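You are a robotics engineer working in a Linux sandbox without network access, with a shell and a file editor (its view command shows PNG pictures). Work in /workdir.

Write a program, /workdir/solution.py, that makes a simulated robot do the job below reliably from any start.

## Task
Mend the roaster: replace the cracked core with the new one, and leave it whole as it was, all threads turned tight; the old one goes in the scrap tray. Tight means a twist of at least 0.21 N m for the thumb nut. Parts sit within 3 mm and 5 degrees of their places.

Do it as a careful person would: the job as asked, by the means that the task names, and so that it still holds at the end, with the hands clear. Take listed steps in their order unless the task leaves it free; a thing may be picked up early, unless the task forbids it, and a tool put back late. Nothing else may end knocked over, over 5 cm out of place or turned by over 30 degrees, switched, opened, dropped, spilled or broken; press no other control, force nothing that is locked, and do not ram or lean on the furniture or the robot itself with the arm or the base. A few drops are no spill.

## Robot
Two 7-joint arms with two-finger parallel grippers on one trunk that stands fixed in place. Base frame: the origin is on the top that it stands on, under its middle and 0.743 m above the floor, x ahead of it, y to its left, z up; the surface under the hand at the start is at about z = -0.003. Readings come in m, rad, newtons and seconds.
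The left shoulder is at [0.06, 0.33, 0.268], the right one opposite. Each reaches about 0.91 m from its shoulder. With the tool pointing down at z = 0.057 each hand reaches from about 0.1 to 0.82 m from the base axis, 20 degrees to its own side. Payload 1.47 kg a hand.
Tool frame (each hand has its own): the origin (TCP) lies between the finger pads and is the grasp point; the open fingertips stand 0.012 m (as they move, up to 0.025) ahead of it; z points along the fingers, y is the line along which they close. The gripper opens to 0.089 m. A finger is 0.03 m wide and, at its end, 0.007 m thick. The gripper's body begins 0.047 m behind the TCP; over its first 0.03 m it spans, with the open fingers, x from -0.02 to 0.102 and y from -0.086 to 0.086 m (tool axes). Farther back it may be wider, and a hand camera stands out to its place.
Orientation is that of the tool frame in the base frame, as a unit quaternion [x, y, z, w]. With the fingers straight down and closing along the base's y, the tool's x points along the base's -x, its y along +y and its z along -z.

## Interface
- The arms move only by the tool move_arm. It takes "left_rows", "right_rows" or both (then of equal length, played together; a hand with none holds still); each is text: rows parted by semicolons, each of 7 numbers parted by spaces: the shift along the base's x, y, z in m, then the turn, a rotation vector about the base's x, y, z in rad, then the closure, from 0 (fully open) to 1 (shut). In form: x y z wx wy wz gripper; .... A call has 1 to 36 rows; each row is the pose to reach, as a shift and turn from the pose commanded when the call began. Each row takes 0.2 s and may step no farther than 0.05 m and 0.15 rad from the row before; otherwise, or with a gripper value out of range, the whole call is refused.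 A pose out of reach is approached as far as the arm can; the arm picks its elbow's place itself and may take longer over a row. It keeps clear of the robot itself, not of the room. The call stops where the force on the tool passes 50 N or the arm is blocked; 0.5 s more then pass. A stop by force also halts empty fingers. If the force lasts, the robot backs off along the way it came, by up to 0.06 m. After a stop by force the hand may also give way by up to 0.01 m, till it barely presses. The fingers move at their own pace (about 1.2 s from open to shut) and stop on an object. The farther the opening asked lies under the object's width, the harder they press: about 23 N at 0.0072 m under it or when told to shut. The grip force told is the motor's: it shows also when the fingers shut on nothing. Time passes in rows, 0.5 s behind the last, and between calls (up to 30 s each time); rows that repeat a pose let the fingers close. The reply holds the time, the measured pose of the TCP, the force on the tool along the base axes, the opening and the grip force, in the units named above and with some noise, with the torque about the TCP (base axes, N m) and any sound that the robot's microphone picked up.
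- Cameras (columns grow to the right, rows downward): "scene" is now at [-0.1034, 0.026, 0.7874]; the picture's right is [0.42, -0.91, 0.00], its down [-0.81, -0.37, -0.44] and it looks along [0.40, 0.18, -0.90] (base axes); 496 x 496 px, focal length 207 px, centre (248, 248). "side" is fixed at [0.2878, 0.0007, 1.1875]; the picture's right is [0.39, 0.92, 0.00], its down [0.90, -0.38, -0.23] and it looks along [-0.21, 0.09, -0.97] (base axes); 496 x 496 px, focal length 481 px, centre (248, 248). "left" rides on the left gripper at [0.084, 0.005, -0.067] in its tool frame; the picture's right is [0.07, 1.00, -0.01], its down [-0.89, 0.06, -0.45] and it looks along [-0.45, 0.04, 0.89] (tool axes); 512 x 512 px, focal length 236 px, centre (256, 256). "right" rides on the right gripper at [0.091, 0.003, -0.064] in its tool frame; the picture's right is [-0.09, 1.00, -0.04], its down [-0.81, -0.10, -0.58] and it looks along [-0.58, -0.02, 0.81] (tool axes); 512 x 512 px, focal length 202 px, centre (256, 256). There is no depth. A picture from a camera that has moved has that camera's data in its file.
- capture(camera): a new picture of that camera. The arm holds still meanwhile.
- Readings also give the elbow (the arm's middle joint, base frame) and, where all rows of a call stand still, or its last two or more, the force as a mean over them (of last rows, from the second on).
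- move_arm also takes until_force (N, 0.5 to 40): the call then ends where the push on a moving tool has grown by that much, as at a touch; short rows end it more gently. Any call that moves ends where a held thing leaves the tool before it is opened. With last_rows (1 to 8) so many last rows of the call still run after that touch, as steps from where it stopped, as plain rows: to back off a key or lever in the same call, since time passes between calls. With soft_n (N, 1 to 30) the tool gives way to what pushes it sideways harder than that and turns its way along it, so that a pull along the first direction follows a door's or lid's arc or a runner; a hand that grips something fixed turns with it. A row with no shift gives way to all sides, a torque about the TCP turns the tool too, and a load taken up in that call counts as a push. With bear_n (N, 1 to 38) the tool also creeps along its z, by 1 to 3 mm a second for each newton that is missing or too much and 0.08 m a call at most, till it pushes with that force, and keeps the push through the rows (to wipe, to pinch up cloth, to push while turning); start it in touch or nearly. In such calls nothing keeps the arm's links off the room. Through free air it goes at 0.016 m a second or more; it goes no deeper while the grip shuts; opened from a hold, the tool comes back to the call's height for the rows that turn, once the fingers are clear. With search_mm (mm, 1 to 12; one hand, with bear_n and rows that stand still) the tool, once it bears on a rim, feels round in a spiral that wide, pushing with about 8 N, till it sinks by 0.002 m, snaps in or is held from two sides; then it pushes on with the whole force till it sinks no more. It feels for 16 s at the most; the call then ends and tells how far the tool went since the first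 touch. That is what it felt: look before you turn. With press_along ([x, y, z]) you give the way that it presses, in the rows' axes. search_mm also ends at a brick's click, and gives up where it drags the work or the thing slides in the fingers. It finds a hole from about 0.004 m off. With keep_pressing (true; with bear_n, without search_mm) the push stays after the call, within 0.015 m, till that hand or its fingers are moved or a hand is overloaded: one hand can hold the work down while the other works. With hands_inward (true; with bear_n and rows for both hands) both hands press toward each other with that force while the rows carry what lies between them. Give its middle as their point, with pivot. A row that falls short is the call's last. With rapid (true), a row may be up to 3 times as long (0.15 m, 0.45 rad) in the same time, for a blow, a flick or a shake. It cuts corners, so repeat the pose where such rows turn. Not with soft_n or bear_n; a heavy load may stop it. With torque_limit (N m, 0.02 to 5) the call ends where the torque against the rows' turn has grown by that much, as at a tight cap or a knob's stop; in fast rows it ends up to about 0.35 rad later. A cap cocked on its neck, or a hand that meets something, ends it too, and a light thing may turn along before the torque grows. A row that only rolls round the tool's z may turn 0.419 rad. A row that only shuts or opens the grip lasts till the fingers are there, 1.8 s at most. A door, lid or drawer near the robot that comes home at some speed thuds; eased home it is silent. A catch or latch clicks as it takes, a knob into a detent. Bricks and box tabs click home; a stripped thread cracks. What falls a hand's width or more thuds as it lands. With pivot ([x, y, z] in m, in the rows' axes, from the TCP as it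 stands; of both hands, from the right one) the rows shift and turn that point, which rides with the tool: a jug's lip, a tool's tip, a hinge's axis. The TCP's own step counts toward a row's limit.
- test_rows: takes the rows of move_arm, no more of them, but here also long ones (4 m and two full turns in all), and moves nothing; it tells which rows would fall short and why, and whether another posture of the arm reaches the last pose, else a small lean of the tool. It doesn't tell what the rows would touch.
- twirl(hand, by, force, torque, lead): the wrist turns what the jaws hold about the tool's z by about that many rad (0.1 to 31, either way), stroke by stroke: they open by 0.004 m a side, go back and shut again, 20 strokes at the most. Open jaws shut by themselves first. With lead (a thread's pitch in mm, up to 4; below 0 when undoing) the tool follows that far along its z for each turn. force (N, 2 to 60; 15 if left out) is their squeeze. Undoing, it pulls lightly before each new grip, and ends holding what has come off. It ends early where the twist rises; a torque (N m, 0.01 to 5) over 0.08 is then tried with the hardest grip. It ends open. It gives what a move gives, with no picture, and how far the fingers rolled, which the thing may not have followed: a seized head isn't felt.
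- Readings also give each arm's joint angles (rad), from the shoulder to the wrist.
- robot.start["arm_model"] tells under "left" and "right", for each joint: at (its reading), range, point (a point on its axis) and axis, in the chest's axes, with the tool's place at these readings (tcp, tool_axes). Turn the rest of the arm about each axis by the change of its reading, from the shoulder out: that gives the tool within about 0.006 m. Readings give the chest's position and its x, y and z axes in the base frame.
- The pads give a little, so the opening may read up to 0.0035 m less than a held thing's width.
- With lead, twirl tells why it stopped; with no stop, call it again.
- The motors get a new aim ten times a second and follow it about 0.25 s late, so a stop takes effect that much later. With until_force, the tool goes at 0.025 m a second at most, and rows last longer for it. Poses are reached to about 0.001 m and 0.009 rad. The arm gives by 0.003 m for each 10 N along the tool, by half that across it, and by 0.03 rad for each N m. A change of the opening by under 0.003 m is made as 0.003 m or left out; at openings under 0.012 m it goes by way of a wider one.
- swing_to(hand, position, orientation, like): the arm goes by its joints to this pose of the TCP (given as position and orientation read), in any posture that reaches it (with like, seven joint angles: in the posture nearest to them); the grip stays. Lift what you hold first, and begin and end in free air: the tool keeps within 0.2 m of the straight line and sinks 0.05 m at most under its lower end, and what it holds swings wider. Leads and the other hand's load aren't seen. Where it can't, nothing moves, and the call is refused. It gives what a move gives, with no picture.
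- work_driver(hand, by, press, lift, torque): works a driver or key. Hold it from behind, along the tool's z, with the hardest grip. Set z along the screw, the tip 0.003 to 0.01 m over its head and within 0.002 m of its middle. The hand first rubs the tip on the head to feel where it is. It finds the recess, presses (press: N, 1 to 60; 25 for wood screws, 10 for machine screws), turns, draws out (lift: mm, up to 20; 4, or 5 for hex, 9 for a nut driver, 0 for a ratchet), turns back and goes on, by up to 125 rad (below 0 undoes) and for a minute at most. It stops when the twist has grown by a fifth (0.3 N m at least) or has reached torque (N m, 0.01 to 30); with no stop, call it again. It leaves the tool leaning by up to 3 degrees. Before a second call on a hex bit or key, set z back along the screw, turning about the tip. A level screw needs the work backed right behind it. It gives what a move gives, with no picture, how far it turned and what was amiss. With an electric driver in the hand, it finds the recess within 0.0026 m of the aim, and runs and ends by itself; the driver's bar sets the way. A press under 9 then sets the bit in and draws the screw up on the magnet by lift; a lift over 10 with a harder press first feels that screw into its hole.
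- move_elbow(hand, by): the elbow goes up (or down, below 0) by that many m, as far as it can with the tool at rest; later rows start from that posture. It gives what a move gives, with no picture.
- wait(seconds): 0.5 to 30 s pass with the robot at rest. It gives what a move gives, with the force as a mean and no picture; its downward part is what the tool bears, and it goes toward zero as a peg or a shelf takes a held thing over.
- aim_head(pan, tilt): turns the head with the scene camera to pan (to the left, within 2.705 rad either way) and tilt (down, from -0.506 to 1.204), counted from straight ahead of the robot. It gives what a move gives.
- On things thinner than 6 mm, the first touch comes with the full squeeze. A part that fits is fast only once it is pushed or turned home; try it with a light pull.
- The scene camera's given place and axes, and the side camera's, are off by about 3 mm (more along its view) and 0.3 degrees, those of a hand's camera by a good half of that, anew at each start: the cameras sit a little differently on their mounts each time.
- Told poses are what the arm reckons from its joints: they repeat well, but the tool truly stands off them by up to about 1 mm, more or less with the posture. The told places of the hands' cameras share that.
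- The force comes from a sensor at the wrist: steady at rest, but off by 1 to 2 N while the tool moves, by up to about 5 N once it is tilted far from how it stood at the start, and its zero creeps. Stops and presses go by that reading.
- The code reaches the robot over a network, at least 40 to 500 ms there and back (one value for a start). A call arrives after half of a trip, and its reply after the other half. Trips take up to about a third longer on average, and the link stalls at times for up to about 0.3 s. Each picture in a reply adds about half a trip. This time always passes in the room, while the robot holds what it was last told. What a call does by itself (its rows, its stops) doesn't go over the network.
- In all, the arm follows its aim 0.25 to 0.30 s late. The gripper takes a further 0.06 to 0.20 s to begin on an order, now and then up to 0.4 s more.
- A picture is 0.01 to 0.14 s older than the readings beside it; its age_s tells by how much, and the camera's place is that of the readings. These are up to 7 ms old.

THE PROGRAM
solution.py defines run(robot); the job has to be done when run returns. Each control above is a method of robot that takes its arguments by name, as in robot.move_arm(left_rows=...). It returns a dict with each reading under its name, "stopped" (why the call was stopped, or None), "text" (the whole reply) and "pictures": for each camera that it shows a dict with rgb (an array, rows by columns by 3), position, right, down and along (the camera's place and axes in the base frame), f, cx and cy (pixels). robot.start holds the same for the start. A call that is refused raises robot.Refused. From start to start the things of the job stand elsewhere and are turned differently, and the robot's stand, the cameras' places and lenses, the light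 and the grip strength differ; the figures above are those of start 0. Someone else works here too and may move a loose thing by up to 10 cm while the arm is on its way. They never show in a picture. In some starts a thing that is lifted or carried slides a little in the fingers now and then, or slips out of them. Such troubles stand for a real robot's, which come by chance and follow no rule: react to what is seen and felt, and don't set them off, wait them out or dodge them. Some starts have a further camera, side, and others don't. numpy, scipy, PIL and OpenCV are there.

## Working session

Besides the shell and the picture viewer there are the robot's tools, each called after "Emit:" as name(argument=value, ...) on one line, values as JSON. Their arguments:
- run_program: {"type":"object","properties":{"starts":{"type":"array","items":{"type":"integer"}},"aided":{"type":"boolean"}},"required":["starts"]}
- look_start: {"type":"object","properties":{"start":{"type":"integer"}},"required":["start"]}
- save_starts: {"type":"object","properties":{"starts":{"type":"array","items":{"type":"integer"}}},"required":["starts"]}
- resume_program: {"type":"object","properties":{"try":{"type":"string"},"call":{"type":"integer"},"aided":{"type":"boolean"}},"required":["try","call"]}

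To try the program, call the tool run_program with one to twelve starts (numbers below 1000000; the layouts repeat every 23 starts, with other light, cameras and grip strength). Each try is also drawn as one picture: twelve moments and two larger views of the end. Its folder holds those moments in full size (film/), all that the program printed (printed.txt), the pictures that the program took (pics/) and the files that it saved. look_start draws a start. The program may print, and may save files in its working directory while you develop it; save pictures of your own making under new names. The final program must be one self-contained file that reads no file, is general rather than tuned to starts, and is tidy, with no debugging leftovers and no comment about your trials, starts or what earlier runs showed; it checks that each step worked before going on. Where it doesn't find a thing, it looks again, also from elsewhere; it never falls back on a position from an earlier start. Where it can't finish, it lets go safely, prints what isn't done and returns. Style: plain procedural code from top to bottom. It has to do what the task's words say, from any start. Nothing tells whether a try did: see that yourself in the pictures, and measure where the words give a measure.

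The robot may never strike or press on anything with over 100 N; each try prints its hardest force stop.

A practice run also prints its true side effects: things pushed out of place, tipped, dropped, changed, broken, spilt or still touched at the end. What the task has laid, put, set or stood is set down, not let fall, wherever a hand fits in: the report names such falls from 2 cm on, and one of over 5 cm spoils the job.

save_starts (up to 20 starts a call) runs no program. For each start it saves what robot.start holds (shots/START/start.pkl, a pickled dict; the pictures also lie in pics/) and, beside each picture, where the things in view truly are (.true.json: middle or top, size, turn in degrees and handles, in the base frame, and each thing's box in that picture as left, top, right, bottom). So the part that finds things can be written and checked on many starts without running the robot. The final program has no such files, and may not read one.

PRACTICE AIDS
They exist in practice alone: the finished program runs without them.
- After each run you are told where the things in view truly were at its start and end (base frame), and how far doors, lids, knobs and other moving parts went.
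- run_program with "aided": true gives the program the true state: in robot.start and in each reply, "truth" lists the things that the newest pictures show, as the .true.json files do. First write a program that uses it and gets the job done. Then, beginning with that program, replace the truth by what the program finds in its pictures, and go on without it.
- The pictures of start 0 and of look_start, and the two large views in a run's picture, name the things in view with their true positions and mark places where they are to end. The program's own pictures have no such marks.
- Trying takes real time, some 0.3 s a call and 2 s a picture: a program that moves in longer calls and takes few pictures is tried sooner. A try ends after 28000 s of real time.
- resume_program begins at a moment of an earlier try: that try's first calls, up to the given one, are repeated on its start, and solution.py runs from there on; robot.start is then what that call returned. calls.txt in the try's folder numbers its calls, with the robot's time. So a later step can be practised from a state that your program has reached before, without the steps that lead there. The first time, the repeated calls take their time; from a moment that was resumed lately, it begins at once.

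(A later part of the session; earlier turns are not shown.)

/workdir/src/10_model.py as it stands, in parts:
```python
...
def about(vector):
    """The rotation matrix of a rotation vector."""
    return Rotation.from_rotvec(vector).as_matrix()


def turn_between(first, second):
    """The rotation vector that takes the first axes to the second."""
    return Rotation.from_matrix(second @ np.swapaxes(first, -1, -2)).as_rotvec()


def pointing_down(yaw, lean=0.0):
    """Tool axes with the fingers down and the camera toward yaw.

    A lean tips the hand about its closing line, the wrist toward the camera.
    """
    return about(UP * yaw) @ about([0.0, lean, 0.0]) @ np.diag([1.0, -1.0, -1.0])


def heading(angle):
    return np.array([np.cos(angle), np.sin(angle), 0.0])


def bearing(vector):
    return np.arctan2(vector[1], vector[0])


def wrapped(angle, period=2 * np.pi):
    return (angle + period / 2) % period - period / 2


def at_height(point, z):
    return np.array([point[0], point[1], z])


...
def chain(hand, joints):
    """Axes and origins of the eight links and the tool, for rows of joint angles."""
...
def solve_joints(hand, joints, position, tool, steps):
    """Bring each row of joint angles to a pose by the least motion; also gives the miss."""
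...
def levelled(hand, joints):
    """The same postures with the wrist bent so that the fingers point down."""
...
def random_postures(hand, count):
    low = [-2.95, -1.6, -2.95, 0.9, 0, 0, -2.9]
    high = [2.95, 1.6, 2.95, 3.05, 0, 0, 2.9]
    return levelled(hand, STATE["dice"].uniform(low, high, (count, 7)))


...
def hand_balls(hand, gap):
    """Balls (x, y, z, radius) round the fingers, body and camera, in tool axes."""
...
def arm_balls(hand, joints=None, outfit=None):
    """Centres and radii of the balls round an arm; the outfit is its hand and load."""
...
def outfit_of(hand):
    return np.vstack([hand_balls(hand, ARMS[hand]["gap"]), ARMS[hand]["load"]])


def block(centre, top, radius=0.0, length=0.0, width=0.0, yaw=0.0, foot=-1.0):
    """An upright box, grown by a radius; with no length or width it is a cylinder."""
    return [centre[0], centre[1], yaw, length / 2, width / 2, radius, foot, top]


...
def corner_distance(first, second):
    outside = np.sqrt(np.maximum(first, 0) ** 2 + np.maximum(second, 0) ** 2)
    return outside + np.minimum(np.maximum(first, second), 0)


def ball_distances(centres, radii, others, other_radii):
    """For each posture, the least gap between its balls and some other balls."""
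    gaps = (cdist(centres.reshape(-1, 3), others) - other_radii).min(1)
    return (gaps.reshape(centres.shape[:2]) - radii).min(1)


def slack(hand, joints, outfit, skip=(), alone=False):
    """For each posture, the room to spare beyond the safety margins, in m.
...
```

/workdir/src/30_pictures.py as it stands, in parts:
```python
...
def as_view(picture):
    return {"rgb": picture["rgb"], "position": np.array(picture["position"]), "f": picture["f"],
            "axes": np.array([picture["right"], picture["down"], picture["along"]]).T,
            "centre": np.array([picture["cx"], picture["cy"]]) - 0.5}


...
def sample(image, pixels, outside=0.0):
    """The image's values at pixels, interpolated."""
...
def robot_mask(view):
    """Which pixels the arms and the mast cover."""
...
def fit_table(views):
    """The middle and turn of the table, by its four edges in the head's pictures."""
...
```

View /tmp/a.png

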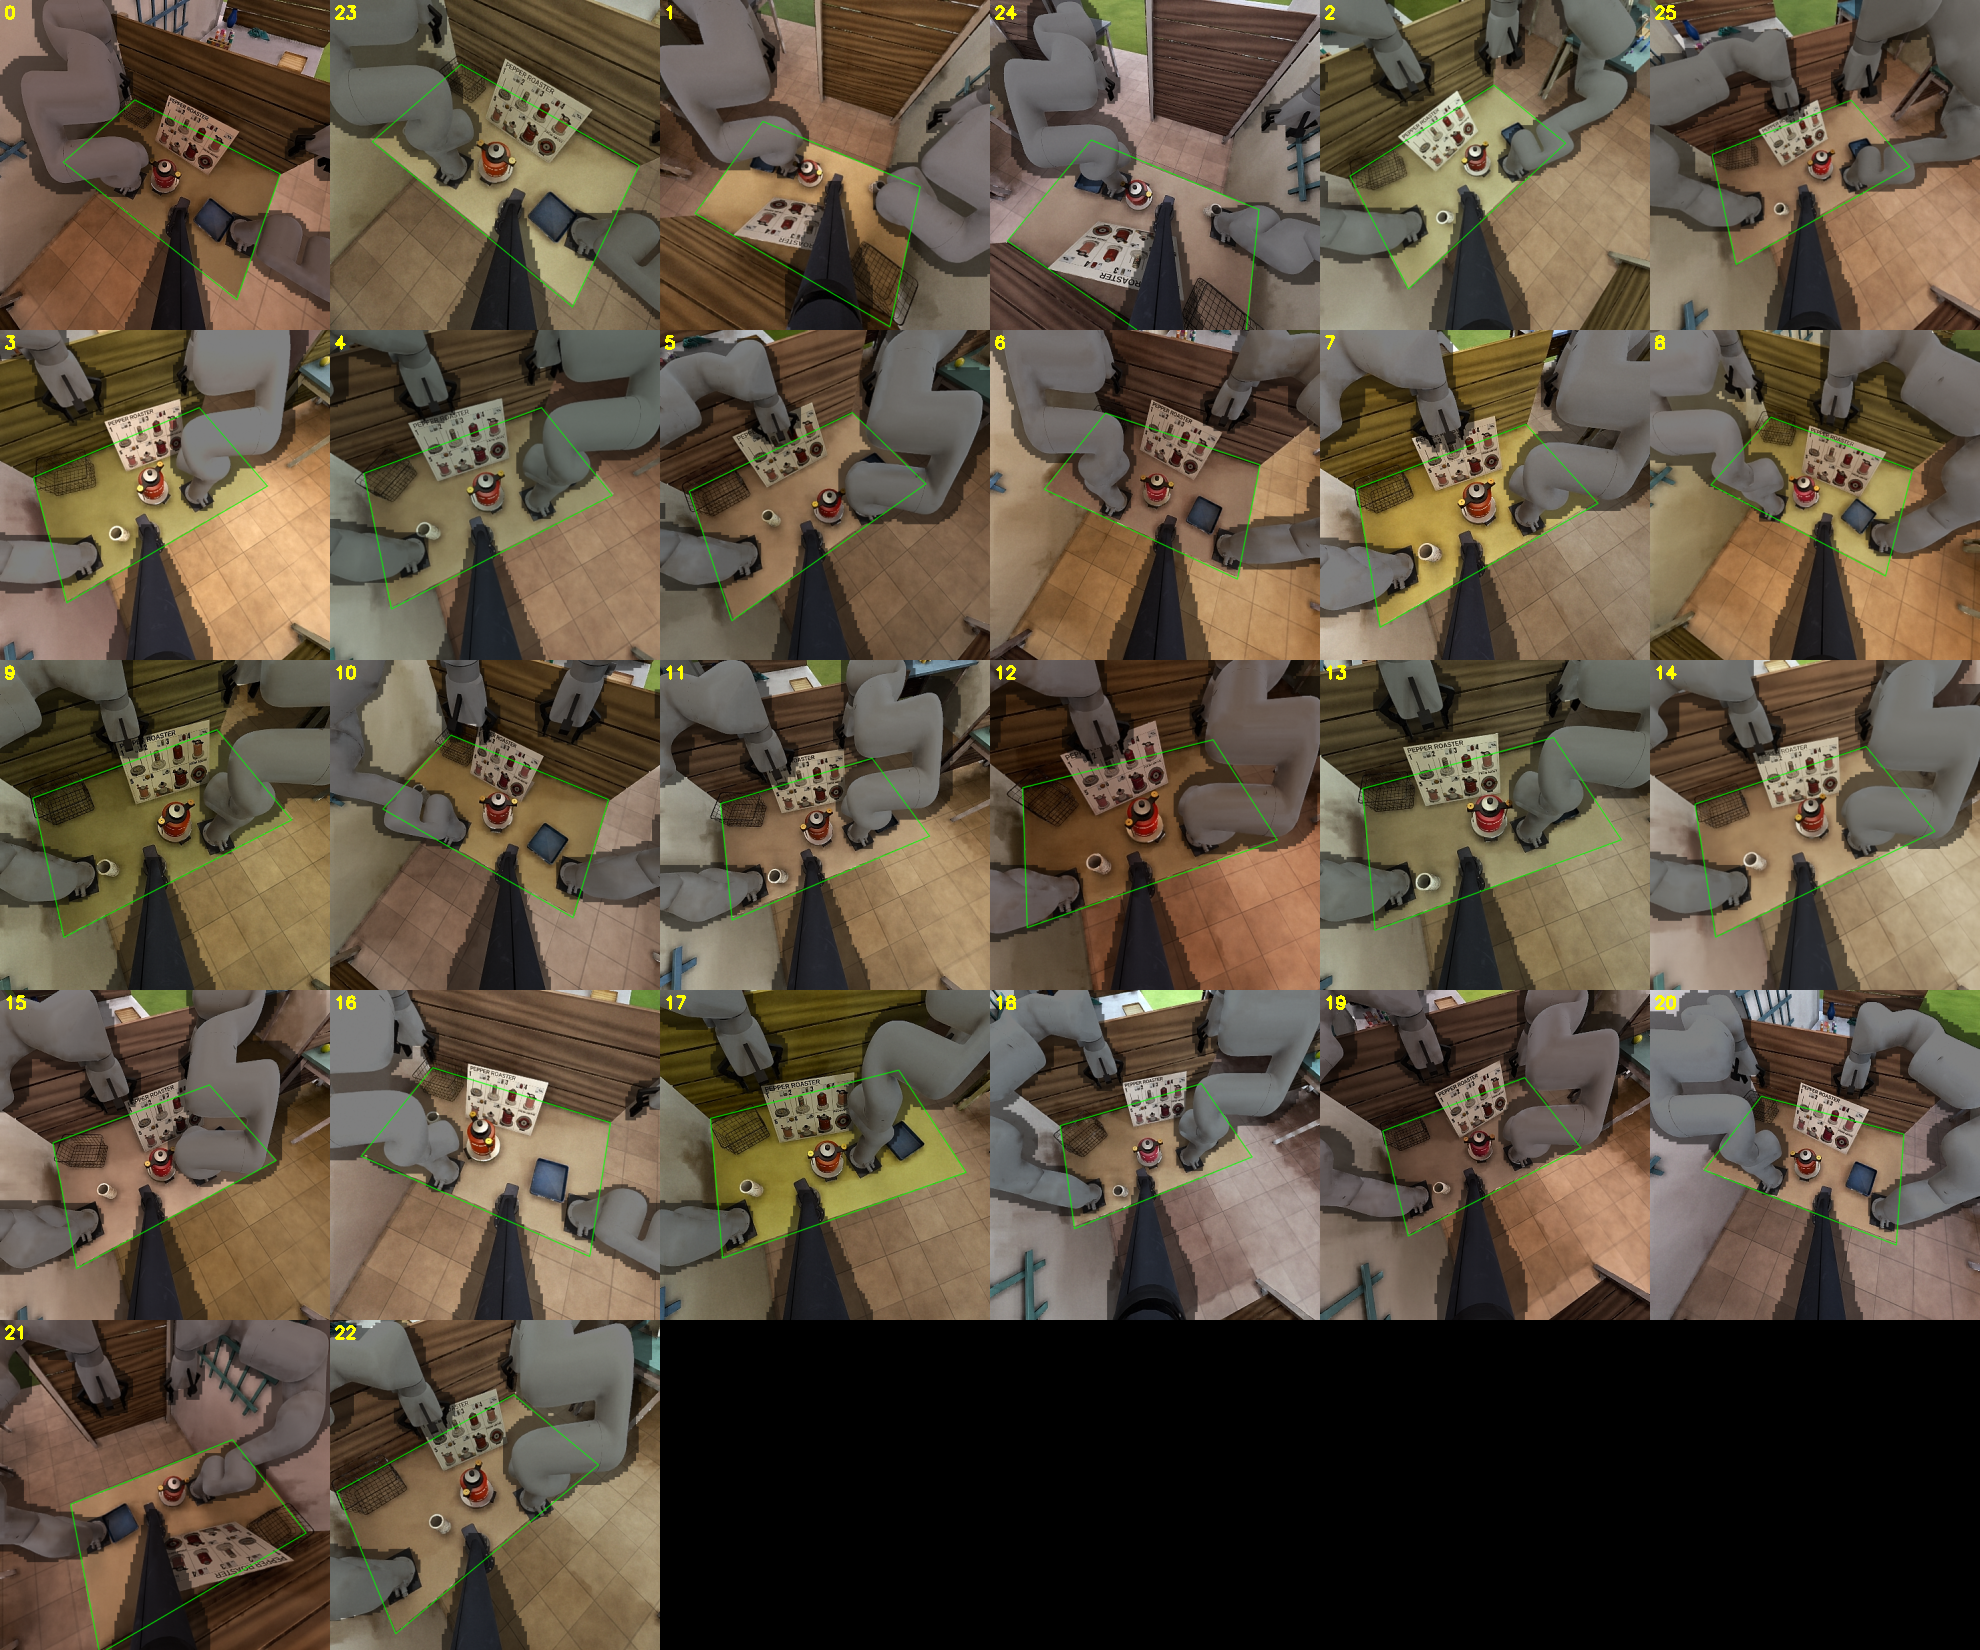

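```bash
cd /workdir; cat > src/20_motion.py <<'E'


# ------------------------------------------------------------------ motion

class Setback(Exception):
    """A step did not work out."""


def take_in(reply):
    """Keep the readings of a reply."""
    for hand, arm in ARMS.items():
        if hand + "_position" in reply:
            arm.update(position=np.array(reply[hand + "_position"]),
                       tool=Rotation.from_quat(reply[hand + "_orientation"]).as_matrix(),
                       joints=np.array(reply[hand + "_joint angles"]),
                       gap=reply[hand + "_finger_gap"], squeeze=reply[hand + "_grip_force"],
                       force=np.array(reply.get(hand + "_mean force", reply[hand + "_wrist_force"])),
                       moment=np.array(reply[hand + "_moment"]))
    return reply


def call(control, **arguments):
    try:
        return take_in(getattr(STATE["robot"], control)(**arguments))
    except STATE["robot"].Refused as refusal:
        raise Setback(f"{control} was refused: {refusal}") from None


def closure_for(gap):
    return float(np.clip(1 - gap / FULL_GAP, 0, 1))


def play(hand, rows, **options):
    """Run rows of shift, turn and closure with one hand."""
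    ARMS[hand]["closure"] = rows[-1][6]
    text = "; ".join(" ".join(f"{value:.5f}" for value in row) for row in rows)
    return call("move_arm", **{hand + "_rows": text}, **options)


def move(hand, position=None, tool=None, gap=None, step=0.04, rest=0, **options):
    """Go straight to a pose; rest is the number of still rows at the end."""
    arm = ARMS[hand]
    shift = np.zeros(3) if position is None else position - arm["position"]
    turn = np.zeros(3) if tool is None else turn_between(arm["tool"], tool)
    closure = arm["closure"] if gap is None else closure_for(gap)
    count = max(np.linalg.norm(shift) / step, np.linalg.norm(turn) / 0.14)
    count = int(np.clip(np.ceil(count), 1, 36 - rest))
    shares = np.r_[np.arange(1, count + 1) / count, np.ones(rest)]
    return play(hand, [[*(shift * s), *(turn * s), closure] for s in shares], **options)


def seed_postures(hand, positions, tools):
    """For each pose, a random posture that nearly reaches it."""
    pool = random_postures(hand, 4000)
    axes, origins = chain(hand, pool)
    have, want = origins[:, 8] - ARMS[hand]["shoulder"], positions - ARMS[hand]["shoulder"]
    misfit = cdist(np.c_[np.hypot(*want.T[:2]), want[:, 2]], np.c_[np.hypot(*have.T[:2]), have[:, 2]])
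    nearest = np.argpartition(misfit, 60, axis=1)
    pick = nearest[np.arange(len(want)), STATE["dice"].integers(60, size=len(want))]
    swivel = bearing(want.T) - bearing(have[pick].T)
    roll = bearing(tools[:, :, 0].T) - bearing(axes[pick, 8, :, 0].T) - swivel
    seeds = pool[pick]
    seeds[:, 0] = wrapped(seeds[:, 0] - SIDE[hand] * swivel)
    seeds[:, 6] = wrapped(seeds[:, 6] + SIDE[hand] * roll)
    return seeds


def follow(hand, joints, positions, tools):
    """The postures that rows pass through, from each start along its list of poses."""
    sweep, worst = [], 0.0
    for k in range(positions.shape[1]):
        before = max(k - 1, 0)
        shift = positions[:, k] - positions[:, before]
        turn = turn_between(tools[:, before], tools[:, k])
        count = int(max(np.abs(shift).max() / 0.045, np.abs(turn).max() / 0.35)) + 1
        for share in np.arange(1, count + 1) / count:
            joints, miss = solve_joints(hand, joints, positions[:, before] + share * shift,
                                        about(share * turn) @ tools[:, before], 3 if k else 7)
            sweep.append(joints)
            worst = np.maximum(worst, miss)
    return np.stack(sweep, 1), worst < 0.002


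def best_plan(hand, ways, outfit, skip=(), costs=0.0, ample=0.025, tries=400):
    """The best of several ways (lists of poses), with a posture that keeps it clear.

    Gives None where none is clear.
    """
    index = np.resize(np.arange(len(ways)), max(tries, 4 * len(ways)))
    positions = np.array([[pose[0] for pose in way] for way in ways])[index]
    tools = np.array([[pose[1] for pose in way] for way in ways])[index]
    seeds = seed_postures(hand, positions[:, 0], tools[:, 0])
    seeds[:len(ways)] = ARMS[hand]["joints"]
    sweeps, reached = follow(hand, seeds, positions, tools)
    room = np.where(reached, ample, -1.0)
    for k in range(sweeps.shape[1]):
        open_ = np.flatnonzero(room > 0)
        if len(open_) == 0:
            return None
        room[open_] = np.minimum(room[open_], slack(hand, sweeps[open_, k], outfit, skip, alone=True))
    journey = np.linalg.norm((sweeps[:, 0] - ARMS[hand]["joints"]) * JOINT_WEIGHTS, axis=1)
    writhing = np.abs(np.diff(sweeps[:, :, :6], axis=1)).max(2).sum(1)
    score = (room - 0.002 * journey - 0.002 * writhing - 0.001 * sweeps[:, 0, 4] ** 2
             - np.broadcast_to(costs, len(ways))[index])
    best = np.where(room > 0, score, -np.inf).argmax()
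    if room[best] <= 0:
        return None
    return {"hand": hand, "index": index[best], "way": ways[index[best]], "sweep": sweeps[best],
            "room": room[best], "score": score[best], "outfit": outfit}


def between(first, second):
    count = int(np.linalg.norm((second - first) * JOINT_WEIGHTS) / 0.035) + 3
    return np.linspace(first, second, count)


def swing_is_clear(hand, first, second, ends, outfit, alone):
    """Whether a swing keeps its distance, and a load upright; ends are its ends' slack."""
    path = between(first, second)
    axes, origins = chain(hand, path)
    tcp, lean = origins[:, 8], np.arccos(np.clip(-axes[:, 8, 2, 2], -1, 1))
    if (tcp[:, 2].min() < min(tcp[0, 2], tcp[-1, 2]) - 0.035
            or cdist(tcp, np.linspace(tcp[0], tcp[-1], 12)).min(1).max() > 0.16
            or lean.max() > max(lean[0], lean[-1]) + (0.2 if len(ARMS[hand]["load"]) else 0.9)):
        return False
    steps = 0.003 * np.arange(len(path)) - 0.004
    wanted = np.minimum(0.015, np.minimum(ends[0] + steps, ends[1] + steps[::-1]))
    wanted = np.minimum(wanted, max(min(ends) - 0.002, 0.006))
    return all((slack(hand, path[part], outfit, alone=alone) >= wanted[part]).all()
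               for part in (slice(2, None, 5), slice(None)))


def find_route(hand, goal, alone):
    """Postures to swing through to reach the goal, from a random road map."""
    start, outfit, dice = ARMS[hand]["joints"], outfit_of(hand), STATE["dice"]
    nodes = np.array([start, goal])
    room = slack(hand, nodes, outfit, alone=alone)
    axes, origins = chain(hand, nodes)
    fresh = np.vstack([solve_joints(hand, nodes, origins[:, 8] + UP * rise, axes[:, 8], 6)[0]
                       for rise in (0.04, 0.08, 0.13, 0.19, 0.26)])
    verdicts = {}
    for _ in range(6):
        fresh_room = slack(hand, fresh, outfit, alone=alone)
        keep = fresh_room > min(0.015, max(room[:2].min(), 0.004))
        nodes, room = np.vstack([nodes, fresh[keep]]), np.r_[room, fresh_room[keep]]
        lengths = cdist(nodes * JOINT_WEIGHTS, nodes * JOINT_WEIGHTS)
        costs = 0.3 + lengths + 0.002 * len(nodes) * lengths ** 2
        for (a, b), clear in verdicts.items():
            costs[a, b] = costs[b, a] = (0.3 + lengths[a, b]) * clear
        for _ in range(40):
            previous = dijkstra(costs, indices=1, return_predecessors=True)[1]
            if previous[0] < 0:
                break
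            stops = [0]
            while stops[-1] != 1:
                stops.append(previous[stops[-1]])
            legs = list(zip(stops, stops[1:]))
            for a, b in legs:
                if (a, b) not in verdicts:
                    clear = swing_is_clear(hand, nodes[a], nodes[b], room[[a, b]], outfit, alone)
                    verdicts[a, b] = clear
                    costs[a, b] = costs[b, a] = (0.3 + lengths[a, b]) * clear
            if all(verdicts[leg] for leg in legs):
                return shortened(hand, nodes[stops], room[stops], outfit, alone)
        share = dice.uniform(-0.1, 1.1, (200, 1))
        spread = dice.uniform(0.1, 0.8, (200, 1)) * dice.normal(size=(200, 7))
        fresh = levelled(hand, start + share * (goal - start) + spread)
        fresh = np.vstack([fresh, random_postures(hand, 60)])
    return None


def shortened(hand, stops, room, outfit, alone):
    """A route without the stops that can be passed by."""
    route, here = [], 0
    while here < len(stops) - 1:
        here = next(k for k in range(len(stops) - 1, here, -1) if k == here + 1
                    or swing_is_clear(hand, stops[here], stops[k], room[[here, k]], outfit, alone))
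        route.append(stops[here])
    return route


def swing_along(hand, route):
    for joints in route:
        axes, origins = chain(hand, joints)
        reply = call("swing_to", hand=hand, position=origins[0, 8].round(5).tolist(),
                     orientation=Rotation.from_matrix(axes[0, 8]).as_quat().round(6).tolist(),
                     like=joints.round(4).tolist())
        if reply["stopped"] or np.abs(ARMS[hand]["joints"] - joints).max() > 0.25:
            raise Setback(f"the {hand} arm did not reach its posture: {reply['stopped']}")


def make_way(hand, postures, outfit):
    """Take the other arm out of the space that this one needs for some postures."""
    other = OTHER[hand]
    centres, radii = arm_balls(hand, postures, outfit)
    needed = (centres[:, COLUMN:].reshape(-1, 3), np.tile(radii[COLUMN:], len(postures)))

    def distances(joints):
        own, own_radii = arm_balls(other, joints)
        return np.concatenate([ball_distances(own[k:k + 40, COLUMN:], own_radii[COLUMN:], *needed)
                               for k in range(0, len(own), 40)])

    now = ARMS[other]["joints"]
    present = distances(now)[0]
    if present > 0.045:
        return
    near = levelled(other, now + STATE["dice"].normal(size=(300, 7)) * 0.6)
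    rests = np.vstack([near, random_postures(other, 300)])
    rests[:, 6] = np.clip(now[6], -2.7, 2.7)
    room = slack(other, rests, outfit_of(other))
    fit = (room > 0.004) & (chain(other, rests)[1][:, 8, 2] > 0.2)
    rests, room = rests[fit], room[fit]
    gaps = distances(rests)
    score = (np.minimum(gaps, 0.07) + 0.2 * np.minimum(gaps, 0.15) + np.minimum(room, 0.025)
             - 0.008 * np.linalg.norm((rests - now) * JOINT_WEIGHTS, axis=1))
    for k in np.argsort(-score)[:4]:
        if gaps[k] > present + 0.008:
            route = find_route(other, rests[k], alone=False)
            if route is not None:
                swing_along(other, route)
                return
    if present < SELF_MARGIN:
        raise Setback(f"the {other} arm cannot get out of the way")


def travel(plan):
    """Swing to the beginning of a plan, with the other arm out of the way."""
    hand, goal = plan["hand"], plan["sweep"][0]
    make_way(hand, plan["sweep"], plan["outfit"])
    route = find_route(hand, goal, alone=True)
    if route is None:
        raise Setback(f"the {hand} arm finds no clear route")
    stops = [ARMS[hand]["joints"], *route]
    path = np.vstack([between(a, b)[::4] for a, b in zip(stops, stops[1:])] + [plan["sweep"]])
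    make_way(hand, path, outfit_of(hand))
    swing_along(hand, route)
E
cat > src/40_room.py <<'E'


def clutter_distances(points):
    cells = (points[..., 1::-1] - GRID[0, 0, ::-1]) / CELL
    return corner_distance(sample(STATE["clutter"], cells, 1.0), points[..., 2] - 0.28)


def set_walls(middle, yaw):
    back, left = heading(yaw), heading(yaw + np.pi / 2)
    SHAPES["table"] = [block(middle, STATE["table"], 0.3, TABLE_DEPTH, TABLE_LENGTH, yaw)]
    SHAPES["walls"] = [
        block(middle + back * (TABLE_DEPTH / 2 + FENCE_GAP + 0.5), 2.0, 0.0, 1.0, 4.0, yaw),
        block(middle + left * (TABLE_LENGTH / 2 + WALL_GAP + 0.5), 2.0, 0.0, 4.0, 1.0, yaw)]


def begin(robot):
    for store in (STATE, ARMS, SHAPES):
        store.clear()
    STATE.update(robot=robot, table=-0.005, dice=np.random.default_rng(0),
                 clutter=np.ones(GRID.shape[:2], np.float32))
    for hand in SIDE:
        ARMS[hand] = dict(shoulder=np.array([.06,.33*SIDE[hand],.268]),load=np.zeros((0,4)),eye=np.array([.087,0,-.066]),range=np.array([[-3.054, -2.024, -3.054, -0.052, -3.054, -1.658, -3.054],[3.054, 2.059, 3.054, 3.159, 3.054, 3.106, 3.054]]), closure=0.0)
    take_in(robot.start)
    SHAPES["mast"] = [block([0, 0], 0.04, 0.052), block([-0.016, 0], 0.135, 0.005, 0.16, 0.05)]
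E
cat > dev/trace.py <<'E'

import pickle as _pk, time as _tm
_plain_call = call
_N = [0, _tm.process_time()]
def _fmt(v): return np.array2string(np.array(v), precision=4, suppress_small=True, max_line_width=200, separator=',').replace(' ', '')
def call(control, **a):
    cpu = _tm.process_time() - _N[1]
    try: r = _plain_call(control, **a)
    except Setback as e:
        print('#  REFUSED', e); raise
    finally: _N[1] = _tm.process_time()
    _N[0] += 1
    h = a.get('hand') or a.get('camera') or ('left' if 'left_rows' in a else 'right')
    ex = {k: v for k, v in r.items() if not k.startswith(('left_', 'right_', 'chest', 'head ', 'left joints', 'right joints', 'stopped', 'stops so', 'hardest')) and k not in ('text', 'pictures', 'truth', 't')}
    op = {k: v for k, v in a.items() if k not in ('hand', 'camera', 'left_rows', 'right_rows', 'position', 'orientation', 'like')}
    s = f"#{_N[0]} {r.get('t')} {control} {h}" + (f" cpu{cpu:.1f}" if cpu > 0.5 else '')
    if h in ARMS and control != 'capture':
        A = ARMS[h]
        s += f" {_fmt(A['position'])} yaw{bearing(A['tool'][:,0]):.2f} F{_fmt(A['force'])} M{_fmt(A['moment'])} g{A['gap']}/{A['squeeze']}"
        if 'like' in a: s += f" q{_fmt(A['joints'].round(2))} dq{np.abs(A['joints']-a['like']).max():.3f}"
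    print(s, op or '', r['stopped'] or '', ex or '')
    if r.get('pictures'):
        d = {k: v for k, v in r.items() if k != 'text'}
        d['pictures'] = {c: {k: (cv2.imencode('.png', v)[1] if k == 'rgb' else v) for k, v in p.items()} for c, p in r['pictures'].items()}
        _pk.dump(d, open('c%03d.pkl' % _N[0], 'wb'))
    if 'truth' in r: STATE['truth'] = r['truth']
    return r
def tru(name): return [t for t in STATE.get('truth') or STATE['robot'].start['truth'] if t['name'] == name]
def tr(*names):
    for n in names:
        for t in tru(n): print('     T', n, t.get('centre'), t['yaw'], t.get('tilt'), t.get('foot_top_z'), t['size'])
E
cat > dev/aid.py <<'E'
def aided_room(robot):
    begin(robot)
    v=as_view(robot.start['pictures']['scene']); v['robot']=robot_mask(v)
    m,yaw=fit_table([v]); set_walls(m,yaw)
    SHAPES['basket']=[block(m+about(UP*yaw)@[0.22,0.42,0],0.13,0,0.24,0.3,yaw)]
    for t in tru('leaflet'): SHAPES['leaflet']=[block(t['centre'],t['size'][2]*k,0,t['size'][0],t['size'][1]*(1.34-k),np.radians(t['yaw'])) for k in (.34,.67,1)]
    if not tru('leaflet'): SHAPES['leaflet']=[block(m+about(UP*yaw)@[0.2,0.0,0],0.28,0,0.24,0.5,yaw)]
    for t in tru('new core'): SHAPES['new']=[block(t['centre'],t['foot_top_z'][1],t['size'][0]/2)]
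    j=tru('roaster jacket')[0]; s=j['size'][0]/0.118; z0=tru('roaster base')[0]['foot_top_z'][0]; c=at_height(j['centre'],z0); yw=np.radians(j['yaw'])
    SHAPES['roaster']=[block(c,z0+.03*s,.085*s),block(c,z0+.16*s,.059*s),block(c,z0+.22*s,.03*s),block(c,z0+.186*s,.014*s,.146*s,0,yw)]
    return c,s,yw
def look(h): return call('capture',camera=h)
def rel(h,d,**k): return move(h,ARMS[h]['position']+np.array(d),**k)
def goto(h,p,zs,yaws,gap,skip=('table',),load=None):
    ways=[[(at_height(p,z),pointing_down(y)) for z in zs] for y in yaws]
    pl=best_plan(h,ways,np.vstack([hand_balls(h,gap),ARMS[h]['load']]),skip)
    print('plan',pl['room'],pl['sweep'][0].round(2),pl['sweep'][-1].round(2)); travel(pl); return pl
ALL=np.arange(-np.pi,np.pi,0.26)
def setdown(h,p,z,gap,name,r,ht,yaws=ALL):
    goto(h,p,[z+0.05,z,z+0.08],yaws,gap); look(h)
    move(h,at_height(p,z+0.008)); rel(h,[0,0,-0.016],until_force=3); move(h,gap=gap); look(h); rel(h,[0,0,0.06]); look(h)
    ARMS[h]['load']=np.zeros((0,4)); SHAPES[name]=[block(p,ht,r)]
E
cat > dev/e3.py <<'E'
def run(robot):
    c,s,yw=aided_room(robot); h='left'; z0=c[2]
    nuts=tru('thumb nut')
    z=z0+.22*s+0.011
    move(h,gap=0.04)
    goto(h,c,[z+.04,z,z+.06],ALL,0.04,('roaster',)); look(h)
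    move(h,at_height(c,z)); move(h,gap=0); look(h); rel(h,[0,0,.06]); ARMS[h]['load']=np.array([[0,0,.03,.032]])
    setdown(h,[0.24,0.2],z0+0.036*s+0.011,0.04,'lid',.031,.035); tr('roaster lid')
    for n,park,amp in zip(nuts,([0.2,0.3],[0.2,0.37]),(5.6,3.3)):
        p=np.array(n['centre']); z=n['foot_top_z'][0]+0.0275
        ways=[[(at_height(p,z+.04),pointing_down(y)),(at_height(p,z),pointing_down(y))]+[(at_height(p,z),pointing_down(y+amp*k/3)) for k in (1,2,3)] for y in ALL]
        pl=best_plan(h,ways,hand_balls(h,0.036),('roaster',)); print(pl['room'],pl['sweep'][[0,-1]].round(2)); travel(pl); look(h)
        move(h,at_height(p,z),gap=0.034); move(h,at_height(p,z)); move(h,gap=0); look(h)
        m=int(np.ceil(amp/0.415)); lead=amp/6.283*0.001
        for k in range(int(14*6.28/amp)):
            play(h,[[0,0,0,0,0,amp*i/m,1] for i in range(1,m+1)]+[[0,0,lead,0,0,amp,1]])
            if k%2 or k*lead>0.007: look(h); tr('thumb nut','roaster base')
            if k*lead>0.007:
                zz=ARMS[h]['position'][2]
                rel(h,[0,0,0.0015],rest=2)
                if ARMS[h]['force'][2]>-1.2: break
                play(h,[[0,0,-0.0015,0,0,0,1]])
            o=closure_for(0.034)
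            play(h,[[0,0,0,0,0,0,o]]+[[0,0,0,0,0,-amp*i/m,o] for i in range(1,m+1)]+[[0,0,0,0,0,-amp,1]])
        rel(h,[0,0,0.01],until_force=6); look(h); tr('thumb nut'); print(ARMS[h]['joints'])
        rel(h,[0,0,0.05]); 
        setdown(h,park,z0+0.0275,0.04,'nut%.2f'%amp,.014,.012); tr('thumb nut')
E
cat src/*.py dev/trace.py dev/aid.py dev/e3.py > solution.py
```

```text
(no output)
```

Emit:
run_program(starts=[2], aided=true)

```text
start 2: the program crashed; ended at 11 s after 8 calls; force stops 0; side effects: spare lid is still touched; picture: runs/005_start2/film.png
truly, at the start (base frame, m): roaster base middle [0.173, -0.145, 0.084], turned -78.0 degrees; new core middle [-0.011, 0.139, 0.056], turned -69.0 degrees; roaster jacket middle [0.179, -0.144, 0.103], turned -78.0 degrees; clamp yoke middle [0.179, -0.144, 0.155], turned -78.0 degrees; roaster lid middle [0.179, -0.144, 0.19], turned -78.0 degrees; thumb nut middle [0.164, -0.075, 0.168], turned -78.0 degrees; thumb nut middle [0.194, -0.212, 0.168], turned -78.0 degrees; scrap tray top [0.215, -0.467, 0.001], turned -89.0 degrees; leaflet middle [0.413, -0.057, 0.119], turned -71.0 degrees
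truly, at the end (base frame, m): roaster base middle [0.173, -0.145, 0.084], turned -78.0 degrees; new core middle [-0.011, 0.139, 0.056], turned -69.0 degrees; roaster jacket middle [0.179, -0.144, 0.103], turned -78.0 degrees; clamp yoke middle [0.179, -0.144, 0.155], turned -78.0 degrees; roaster lid middle [0.352, -0.03, 0.383], turned -54.0 degrees; thumb nut middle [0.164, -0.075, 0.168], turned -78.0 degrees; thumb nut middle [0.194, -0.212, 0.168], turned -78.0 degrees; cracked core middle [0.179, -0.144, 0.084], turned -78.0 degrees; scrap tray top [0.215, -0.467, 0.001], turned -89.0 degrees; leaflet middle [0.413, -0.057, 0.119], turned -71.0 degrees
#1 2.4 move_arm left cpu0.7 [0.3907,-0.0268,0.4131] yaw3.14 F[0.,-0.01,-0.01] M[0.02,0.01,0.] g0.0399/0.0   
plan 0.025 [ 0.96  0.05  0.37  1.9  -0.02  1.2  -2.37] [ 0.96  0.04  0.37  1.85 -0.01  1.26 -2.37]
#2 4.0 swing_to left [0.1785,-0.1441,0.259] yaw2.57 F[0.2,-0.2,-0.2] M[0.03,0.03,-0.01] g0.0399/0.1 q[0.95,0.05,0.39,1.9,-0.02,1.2,-2.37] dq0.013   
#3 None capture left   {'taken': ''}
#4 5.5 move_arm left [0.1794,-0.144,0.2204] yaw2.58 F[0.1,-0.4,-0.2] M[0.06,0.,0.01] g0.0399/0.1   
#5 7.3 move_arm left [0.1792,-0.1439,0.2201] yaw2.57 F[0.23,-0.09,0.04] M[0.03,0.01,0.] g0.0208/27.8   
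#6 None capture left   {'taken': ''}
#7 8.9 move_arm left [0.1796,-0.1432,0.2801] yaw2.57 F[0.4,-0.2,-0.5] M[0.02,0.06,0.] g0.0208/28.6   
plan 0.013587591097178763 [ 2.73  1.44 -1.97  2.95  1.15  1.51 -2.86] [ 2.72  1.45 -2.1   2.91  1.03  1.56 -2.85]
#8 11.2 swing_to left [0.3527,-0.0308,0.4118] yaw2.99 F[0.3,-0.1,-0.5] M[0.01,0.04,0.] g0.0208/27.5 q[0.7,-0.,0.19,1.51,0.,1.64,-2.41] dq0.778   
Traceback (most recent call last):
  File "solution.py", line 647, in run
    setdown(h,[0.24,0.2],z0+0.036*s+0.011,0.04,'lid',.031,.035); tr('roaster lid')
    ~~~~~~~^^^^^^^^^^^^^^^^^^^^^^^^^^^^^^^^^^^^^^^^^^^^^^^^^^^^
  File "solution.py", line 637, in setdown
    goto(h,p,[z+0.05,z,z+0.08],yaws,gap); look(h)
    ~~~~^^^^^^^^^^^^^^^^^^^^^^^^^^^^^^^^
  File "solution.py", line 634, in goto
    print('plan',pl['room'],pl['sweep'][0].round(2),pl['sweep'][-1].round(2)); travel(pl); return pl
                                                                               ~~~~~~^^^^
  File "solution.py", line 459, in travel
    swing_along(hand, route)
    ~~~~~~~~~~~^^^^^^^^^^^^^
  File "solution.py", line 412, in swing_along
    raise Setback(f"the {hand} arm did not reach its posture: {reply['stopped']}")
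<run_path>.Setback: the left arm did not reach its posture: None
```

```bash
cd /workdir; cat > dev/e4.py <<'E'
def run(robot):
    np.set_printoptions(precision=2,suppress=True,linewidth=200)
    c,s,yw=aided_room(robot); h='right'; d=STATE['dice']
    n=0
    while n<36:
        q0=ARMS[h]['joints']
        q=levelled(h,(q0+d.normal(size=7)*[0.3,0.8,1.3][n%3])[None])[0]
        A,O=chain(h,q); o=outfit_of(h)
        if O[0,8,2]<0.1 or O[0,8,2]>0.45 or q[3]<1.2 or O[0,8,1]<-0.75 or slack(h,q,o)[0]<0.025 or not swing_is_clear(h,q0,q,slack(h,[q0,q],o),o,False): continue
        n+=1
        try:
            r=_plain_call('swing_to',hand=h,position=O[0,8].tolist(),orientation=Rotation.from_matrix(A[0,8]).as_quat().tolist(),like=q.tolist())
            print(r['t'],'like',q,'step %.2f'%np.abs(q-q0).max(),'err',ARMS[h]['joints']-q,(ARMS[h]['position']-O[0,8])*1000,r['stopped'] or '',[l for l in r['text'].split('\n') if not l.startswith(('left','right','chest','head','t:'))] or '')
        except Setback as e: print('like',q,e)
        if n%9==0:
            q0=ARMS[h]['joints']; _plain_call('move_arm',right_rows=';'.join(['0 0 0 0 0 0 0']*15)); print('   drift',ARMS[h]['joints']-q0)
E
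cat src/*.py dev/trace.py dev/aid.py dev/e4.py > solution.py
```

```text
(no output)
```

Emit:
run_program(starts=[2], aided=true)

```text
start 2: the program ran to its end; ended at 100 s after 40 calls; force stops 0; side effects: none; picture: runs/006_start2/film.png
truly, at the start (base frame, m): roaster base middle [0.173, -0.145, 0.084], turned -78.0 degrees; new core middle [-0.011, 0.139, 0.056], turned -69.0 degrees; roaster jacket middle [0.179, -0.144, 0.103], turned -78.0 degrees; clamp yoke middle [0.179, -0.144, 0.155], turned -78.0 degrees; roaster lid middle [0.179, -0.144, 0.19], turned -78.0 degrees; thumb nut middle [0.164, -0.075, 0.168], turned -78.0 degrees; thumb nut middle [0.194, -0.212, 0.168], turned -78.0 degrees; scrap tray top [0.215, -0.467, 0.001], turned -89.0 degrees; leaflet middle [0.413, -0.057, 0.119], turned -71.0 degrees
truly, at the end (base frame, m): roaster base middle [0.173, -0.145, 0.084], turned -78.0 degrees; new core middle [-0.011, 0.139, 0.056], turned -69.0 degrees; roaster jacket middle [0.179, -0.144, 0.103], turned -78.0 degrees; clamp yoke middle [0.179, -0.144, 0.155], turned -78.0 degrees; roaster lid middle [0.179, -0.144, 0.19], turned -78.0 degrees; thumb nut middle [0.164, -0.075, 0.168], turned -78.0 degrees; thumb nut middle [0.194, -0.212, 0.168], turned -78.0 degrees; scrap tray top [0.215, -0.467, 0.001], turned -89.0 degrees; leaflet middle [0.413, -0.057, 0.119], turned -71.0 degrees
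.  0. -0.  0.  0. -0.]
51.7 like [-1.62 -0.38 -0.25  2.58 -0.11  0.93  0.87] step 0.58 err [ 0.03 -0.   -0.02  0.   -0.01  0.    0.01] [0.16 0.06 0.21]  
54.7 like [-1.74 -0.28  0.74  1.89  0.19  1.46  1.43] step 1.01 err [-0.02 -0.    0.01 -0.    0.    0.   -0.  ] [-0.99 -0.69 -0.66]  
57.3 like [-1.58 -0.99  1.    2.29  0.78  1.55  1.84] step 0.71 err [ 0.03  0.04 -0.01  0.   -0.03 -0.03  0.03] [-0.11 -0.09  0.36]  
59.6 like [-1.65 -0.57  0.9   2.5   0.5   1.08  1.5 ] step 0.44 err [ 0.04  0.03 -0.03 -0.   -0.03 -0.01  0.03] [ 0.83  0.44 -0.34]  
62.8 like [-1.56 -0.56 -0.32  1.91 -0.17  1.77  0.56] step 1.19 err [ 0.03 -0.   -0.01  0.   -0.01  0.    0.02] [ 0.58 -0.37  0.06]  
64.8 like [-0.86 -0.07 -1.01  2.29 -0.07  0.89 -0.07] step 0.89 err [-0.02  0.    0.02  0.    0.   -0.   -0.  ] [ 0.09 -0.14 -0.34]  
66.5 like [-0.95 -0.34 -0.71  2.51 -0.28  0.92 -0.68] step 0.62 err [ 0.01 -0.01 -0.01  0.   -0.01 -0.    0.01] [ 0.01  0.37 -0.04]  
69.9 like [-0.09 -0.08 -0.63  1.73 -0.04  1.47 -2.04] step 1.37 err [-0.08 -0.    0.07  0.01  0.01 -0.   -0.01] [-1.09 -0.26 -0.23]  
73.7 like [-0.68 -0.28 -1.28  1.55 -0.27  1.67 -0.26] step 1.79 err [-0.02 -0.    0.02  0.01  0.   -0.01 -0.  ] [ 0.86 -0.1  -0.46]  
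   drift [ 0.  0. -0.  0.  0.  0.  0.]
79.0 like [-1.07 -0.33 -1.4   1.52 -0.33  1.67 -0.3 ] step 0.38 err [-0.01 -0.01  0.01  0.    0.   -0.    0.  ] [ 0.11  0.8  -0.22]  
80.6 like [-1.07 -0.51 -1.35  1.61 -0.49  1.64 -0.76] step 0.46 err [-0.01 -0.    0.01  0.01 -0.   -0.    0.  ] [ 0.87 -0.17 -0.08]  
82.2 like [-0.7  -0.22 -1.21  1.62 -0.21  1.6  -1.07] step 0.38 err [ 0.    0.01 -0.   -0.    0.01  0.   -0.  ] [ 1.2  -0.77 -0.11]  
83.8 like [-0.9  -0.46 -1.52  1.38 -0.47  1.77 -0.58] step 0.50 err [-0.   -0.01  0.   -0.   -0.    0.    0.  ] [-0.44  2.38 -0.52]  
86.6 like [-0.42 -0.94 -1.95  1.24 -0.86  1.48  0.98] step 1.55 err [ 0.    0.01 -0.01  0.    0.01 -0.   -0.01] [0.23 0.02 0.22]  
88.4 like [-0.29 -0.19 -2.61  1.84 -0.1   1.14  0.42] step 0.75 err [-0.07 -0.01  0.07 -0.   -0.02  0.01  0.01] [ 0.42  0.09 -0.1 ]  
89.8 like [-0.12 -0.11 -2.36  1.96 -0.08  1.1   0.12] step 0.31 err [-0.11 -0.01  0.12  0.   -0.02  0.    0.02] [ 1.74 -1.23 -0.34]  
92.0 like [-1.15 -0.3  -2.08  2.07 -0.32  0.94 -0.66] step 0.92 err [-0.02 -0.01  0.02  0.   -0.01 -0.    0.01] [ 1.08 -0.04 -0.49]  
95.8 like [-2.15 -0.98 -0.34  2.15 -0.3   1.93  0.03] step 1.72 err [ 0.04 -0.02 -0.01  0.   -0.02  0.01  0.03] [-0.39  0.03  0.07]  
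   drift [0. 0. 0. 0. 0. 0. 0.]
```

```bash
cd /workdir; cat $(ls -d runs/* | tail -1)/printed.txt
```

```text
2.2 like [ 1.6  -1.17 -0.99  1.73 -1.03  2.02 -2.53] step 0.48 err [-0.03  0.04 -0.03 -0.    0.03 -0.04 -0.02] [ 0.72 -0.17 -0.51]  
4.4 like [ 0.55 -0.63 -0.56  2.77 -0.39  0.96 -2.78] step 1.04 err [ 0. -0.  0.  0. -0. -0.  0.] [ 0.13  0.38 -0.32]  
6.9 like [ 0.62 -0.09 -0.9   2.17 -0.09  1.03 -1.44] step 1.34 err [-0.07  0.01  0.07 -0.    0.01  0.   -0.01] [-0.01 -0.26  0.56]  
8.4 like [ 0.6  -0.33 -0.91  1.89 -0.26  1.46 -1.62] step 0.42 err [-0.03  0.    0.03  0.01  0.   -0.01 -0.  ] [-0.68 -0.35  0.24]  
10.5 like [-0.31 -0.08 -0.12  1.81 -0.01  1.42 -1.57] step 0.88 err [ 0.03 -0.   -0.03  0.   -0.   -0.    0.  ] [-0.21 -0.14 -0.23]  
13.2 like [-1.9  -0.28  0.3   1.67  0.08  1.74 -1.02] step 1.62 err [ 0.09  0.01 -0.07 -0.   -0.02 -0.    0.02] [-0.71 -0.27  0.13]  
14.7 like [-2.12 -0.08 -0.24  1.51 -0.02  1.71 -0.8 ] step 0.46 err [ 0.05  0.   -0.05 -0.01  0.    0.01 -0.  ] [-1.65  1.4   0.08]  
16.5 like [-2.41  0.14 -0.3   1.35  0.04  1.66 -1.42] step 0.62 err [ 0.05  0.01 -0.06 -0.    0.01  0.   -0.01] [-0.38  0.21 -1.08]  
18.9 like [-1.49  0.52 -1.59  2.03  0.57  1.19 -1.35] step 1.23 err [ 0.   -0.05  0.02  0.   -0.05 -0.02  0.04] [-0.12  0.71  0.16]  
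   drift [ 0.  0.  0. -0.  0.  0.  0.]
25.1 like [-1.51  0.33 -2.1   2.08  0.3   1.25 -1.12] step 0.52 err [ 0.02 -0.01 -0.01 -0.   -0.01 -0.    0.01] [-0.77 -0.63  0.8 ]  
28.4 like [-0.19  0.07 -1.89  2.22  0.09  0.94 -0.87] step 1.30 err [-0.06  0.01  0.06 -0.    0.02 -0.   -0.01] [-1.12 -0.08  0.13]  
32.1 like [-1.88  0.65 -0.79  1.51  0.49  1.18 -1.01] step 1.63 err [-0.01 -0.01  0.01  0.   -0.01 -0.01  0.  ] [ 0.54 -0.45  0.26]  
33.5 like [-2.13  0.64 -0.8   1.39  0.46  1.3  -0.97] step 0.25 err [-0.01 -0.    0.01 -0.01 -0.    0.   -0.  ] [-0.86  0.62  0.01]  
35.9 like [-1.09 -0.56 -0.86  1.82 -0.42  1.7  -0.99] step 1.20 err [ 0.01 -0.    0.    0.   -0.01  0.    0.01] [ 0.44 -0.04  0.1 ]  
39.5 like [ 0.68 -1.52 -0.19  2.03 -0.38  2.6  -2.61] step 1.76 err [-2.82  0.52  0.33  0.17  0.5  -0.66  3.92] [0.79 0.26 0.5 ]  
41.0 like [-1.72 -1.32 -0.13  2.39 -0.14  2.06  1.11] step 0.42 err [ 0.01 -0.   -0.01  0.   -0.    0.    0.01] [-0.13  0.08 -0.31]  
43.5 like [-1.72 -0.22  0.64  2.4   0.16  0.93  0.62] step 1.14 err [ 0.07  0.01 -0.07 -0.   -0.02 -0.    0.02] [ 0.1  -0.02  0.14]  
45.4 like [-1.19 -0.41  0.07  2.75  0.04  0.8   1.45] step 0.82 err [-0.02 -0.    0.02  0.    0.01 -0.   -0.  ] [-0.15 -0.33  0.34]  
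   drift [-0.  0.  0. -0.  0.  0. -0.]
51.7 like [-1.62 -0.38 -0.25  2.58 -0.11  0.93  0.87] step 0.58 err [ 0.03 -0.   -0.02  0.   -0.01  0.    0.01] [0.16 0.06 0.21]  
54.7 like [-1.74 -0.28  0.74  1.89  0.19  1.46  1.43] step 1.01 err [-0.02 -0.    0.01 -0.    0.    0.   -0.  ] [-0.99 -0.69 -0.66]  
57.3 like [-1.58 -0.99  1.    2.29  0.78  1.55  1.84] step 0.71 err [ 0.03  0.04 -0.01  0.   -0.03 -0.03  0.03] [-0.11 -0.09  0.36]  
59.6 like [-1.65 -0.57  0.9   2.5   0.5   1.08  1.5 ] step 0.44 err [ 0.04  0.03 -0.03 -0.   -0.03 -0.01  0.03] [ 0.83  0.44 -0.34]  
62.8 like [-1.56 -0.56 -0.32  1.91 -0.17  1.77  0.56] step 1.19 err [ 0.03 -0.   -0.01  0.   -0.01  0.    0.02] [ 0.58 -0.37  0.06]  
64.8 like [-0.86 -0.07 -1.01  2.29 -0.07  0.89 -0.07] step 0.89 err [-0.02  0.    0.02  0.    0.   -0.   -0.  ] [ 0.09 -0.14 -0.34]  
66.5 like [-0.95 -0.34 -0.71  2.51 -0.28  0.92 -0.68] step 0.62 err [ 0.01 -0.01 -0.01  0.   -0.01 -0.    0.01] [ 0.01  0.37 -0.04]  
69.9 like [-0.09 -0.08 -0.63  1.73 -0.04  1.47 -2.04] step 1.37 err [-0.08 -0.    0.07  0.01  0.01 -0.   -0.01] [-1.09 -0.26 -0.23]  
73.7 like [-0.68 -0.28 -1.28  1.55 -0.27  1.67 -0.26] step 1.79 err [-0.02 -0.    0.02  0.01  0.   -0.01 -0.  ] [ 0.86 -0.1  -0.46]  
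   drift [ 0.  0. -0.  0.  0.  0.  0.]
79.0 like [-1.07 -0.33 -1.4   1.52 -0.33  1.67 -0.3 ] step 0.38 err [-0.01 -0.01  0.01  0.    0.   -0.    0.  ] [ 0.11  0.8  -0.22]  
80.6 like [-1.07 -0.51 -1.35  1.61 -0.49  1.64 -0.76] step 0.46 err [-0.01 -0.    0.01  0.01 -0.   -0.    0.  ] [ 0.87 -0.17 -0.08]  
82.2 like [-0.7  -0.22 -1.21  1.62 -0.21  1.6  -1.07] step 0.38 err [ 0.    0.01 -0.   -0.    0.01  0.   -0.  ] [ 1.2  -0.77 -0.11]  
83.8 like [-0.9  -0.46 -1.52  1.38 -0.47  1.77 -0.58] step 0.50 err [-0.   -0.01  0.   -0.   -0.    0.    0.  ] [-0.44  2.38 -0.52]  
86.6 like [-0.42 -0.94 -1.95  1.24 -0.86  1.48  0.98] step 1.55 err [ 0.    0.01 -0.01  0.    0.01 -0.   -0.01] [0.23 0.02 0.22]  
88.4 like [-0.29 -0.19 -2.61  1.84 -0.1   1.14  0.42] step 0.75 err [-0.07 -0.01  0.07 -0.   -0.02  0.01  0.01] [ 0.42  0.09 -0.1 ]  
89.8 like [-0.12 -0.11 -2.36  1.96 -0.08  1.1   0.12] step 0.31 err [-0.11 -0.01  0.12  0.   -0.02  0.    0.02] [ 1.74 -1.23 -0.34]  
92.0 like [-1.15 -0.3  -2.08  2.07 -0.32  0.94 -0.66] step 0.92 err [-0.02 -0.01  0.02  0.   -0.01 -0.    0.01] [ 1.08 -0.04 -0.49]  
95.8 like [-2.15 -0.98 -0.34  2.15 -0.3   1.93  0.03] step 1.72 err [ 0.04 -0.02 -0.01  0.   -0.02  0.01  0.03] [-0.39  0.03  0.07]  
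   drift [0. 0. 0. 0. 0. 0. 0.]
```

```bash
cd /workdir; cat > dev/e4.py <<'E'
def sw(h,q,tag=''):
    A,O=chain(h,q); q0=ARMS[h]['joints']
    try:
        r=_plain_call('swing_to',hand=h,position=O[0,8].tolist(),orientation=Rotation.from_matrix(A[0,8]).as_quat().tolist(),like=list(map(float,q)))
        print(tag,r['t'],O[0,8],'like',q,'step %.2f'%np.abs(q-q0).max(),'slack %.3f'%slack(h,q,outfit_of(h))[0],'err',ARMS[h]['joints']-q,r['stopped'] or '',[l for l in r['text'].split('\n') if not l.startswith(('left','right','chest','head','t:'))] or '')
    except Setback as e: print(tag,'like',q,'slack %.3f'%slack(h,q,outfit_of(h))[0],e)
def run(robot):
    np.set_printoptions(precision=2,suppress=True,linewidth=200)
    c,s,yw=aided_room(robot); h='left'; d=STATE['dice']
    q=np.array([0.7,-0.,0.19,1.51,0.,1.64,-2.41])
    for a in (0,0.4,0.8,1.2,0,-0.4,-0.8,-1.2,0): sw(h,q+[a,0,-a,0,0,0,0],'null')
    for k in range(3):
        pl=best_plan(h,[[(np.array([0.24,0.2,0.1]) if k!=1 else at_height(c,0.3),pointing_down(y))] for y in ALL],outfit_of(h))
        for q in find_route(h,pl['sweep'][0],False): sw(h,q,'route%d'%k)
    pl=best_plan(h,[[(np.array([0.3,0.0,0.35]),pointing_down(2.5))]],outfit_of(h))
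    for q in find_route(h,np.array([0.7,-0.,0.19,1.51,0.,1.64,-2.41]),False): sw(h,q,'back')
    for dy in (-0.1,-0.15,-0.2,-0.25):
        q=solve_joints(h,ARMS[h]['joints'],ARMS[h]['position']+[0,dy,0],ARMS[h]['tool'],10)[0]
        print(dy,slack(h,q,outfit_of(h))*1000,robot.test_rows(left_rows=f'0 {dy} 0 0 0 0 0')['text'])
    sw(h,np.array([0.737, -0.70, 0.096, 2.45, 0.068, 1.386, -2.36]),'wall')
    sw(h,np.array([0.737, -0.83, 0.096, 2.58, 0.068, 1.386, -2.36]),'wall')
E
cat src/*.py dev/trace.py dev/aid.py dev/e4.py > solution.py
```

```text
(no output)
```

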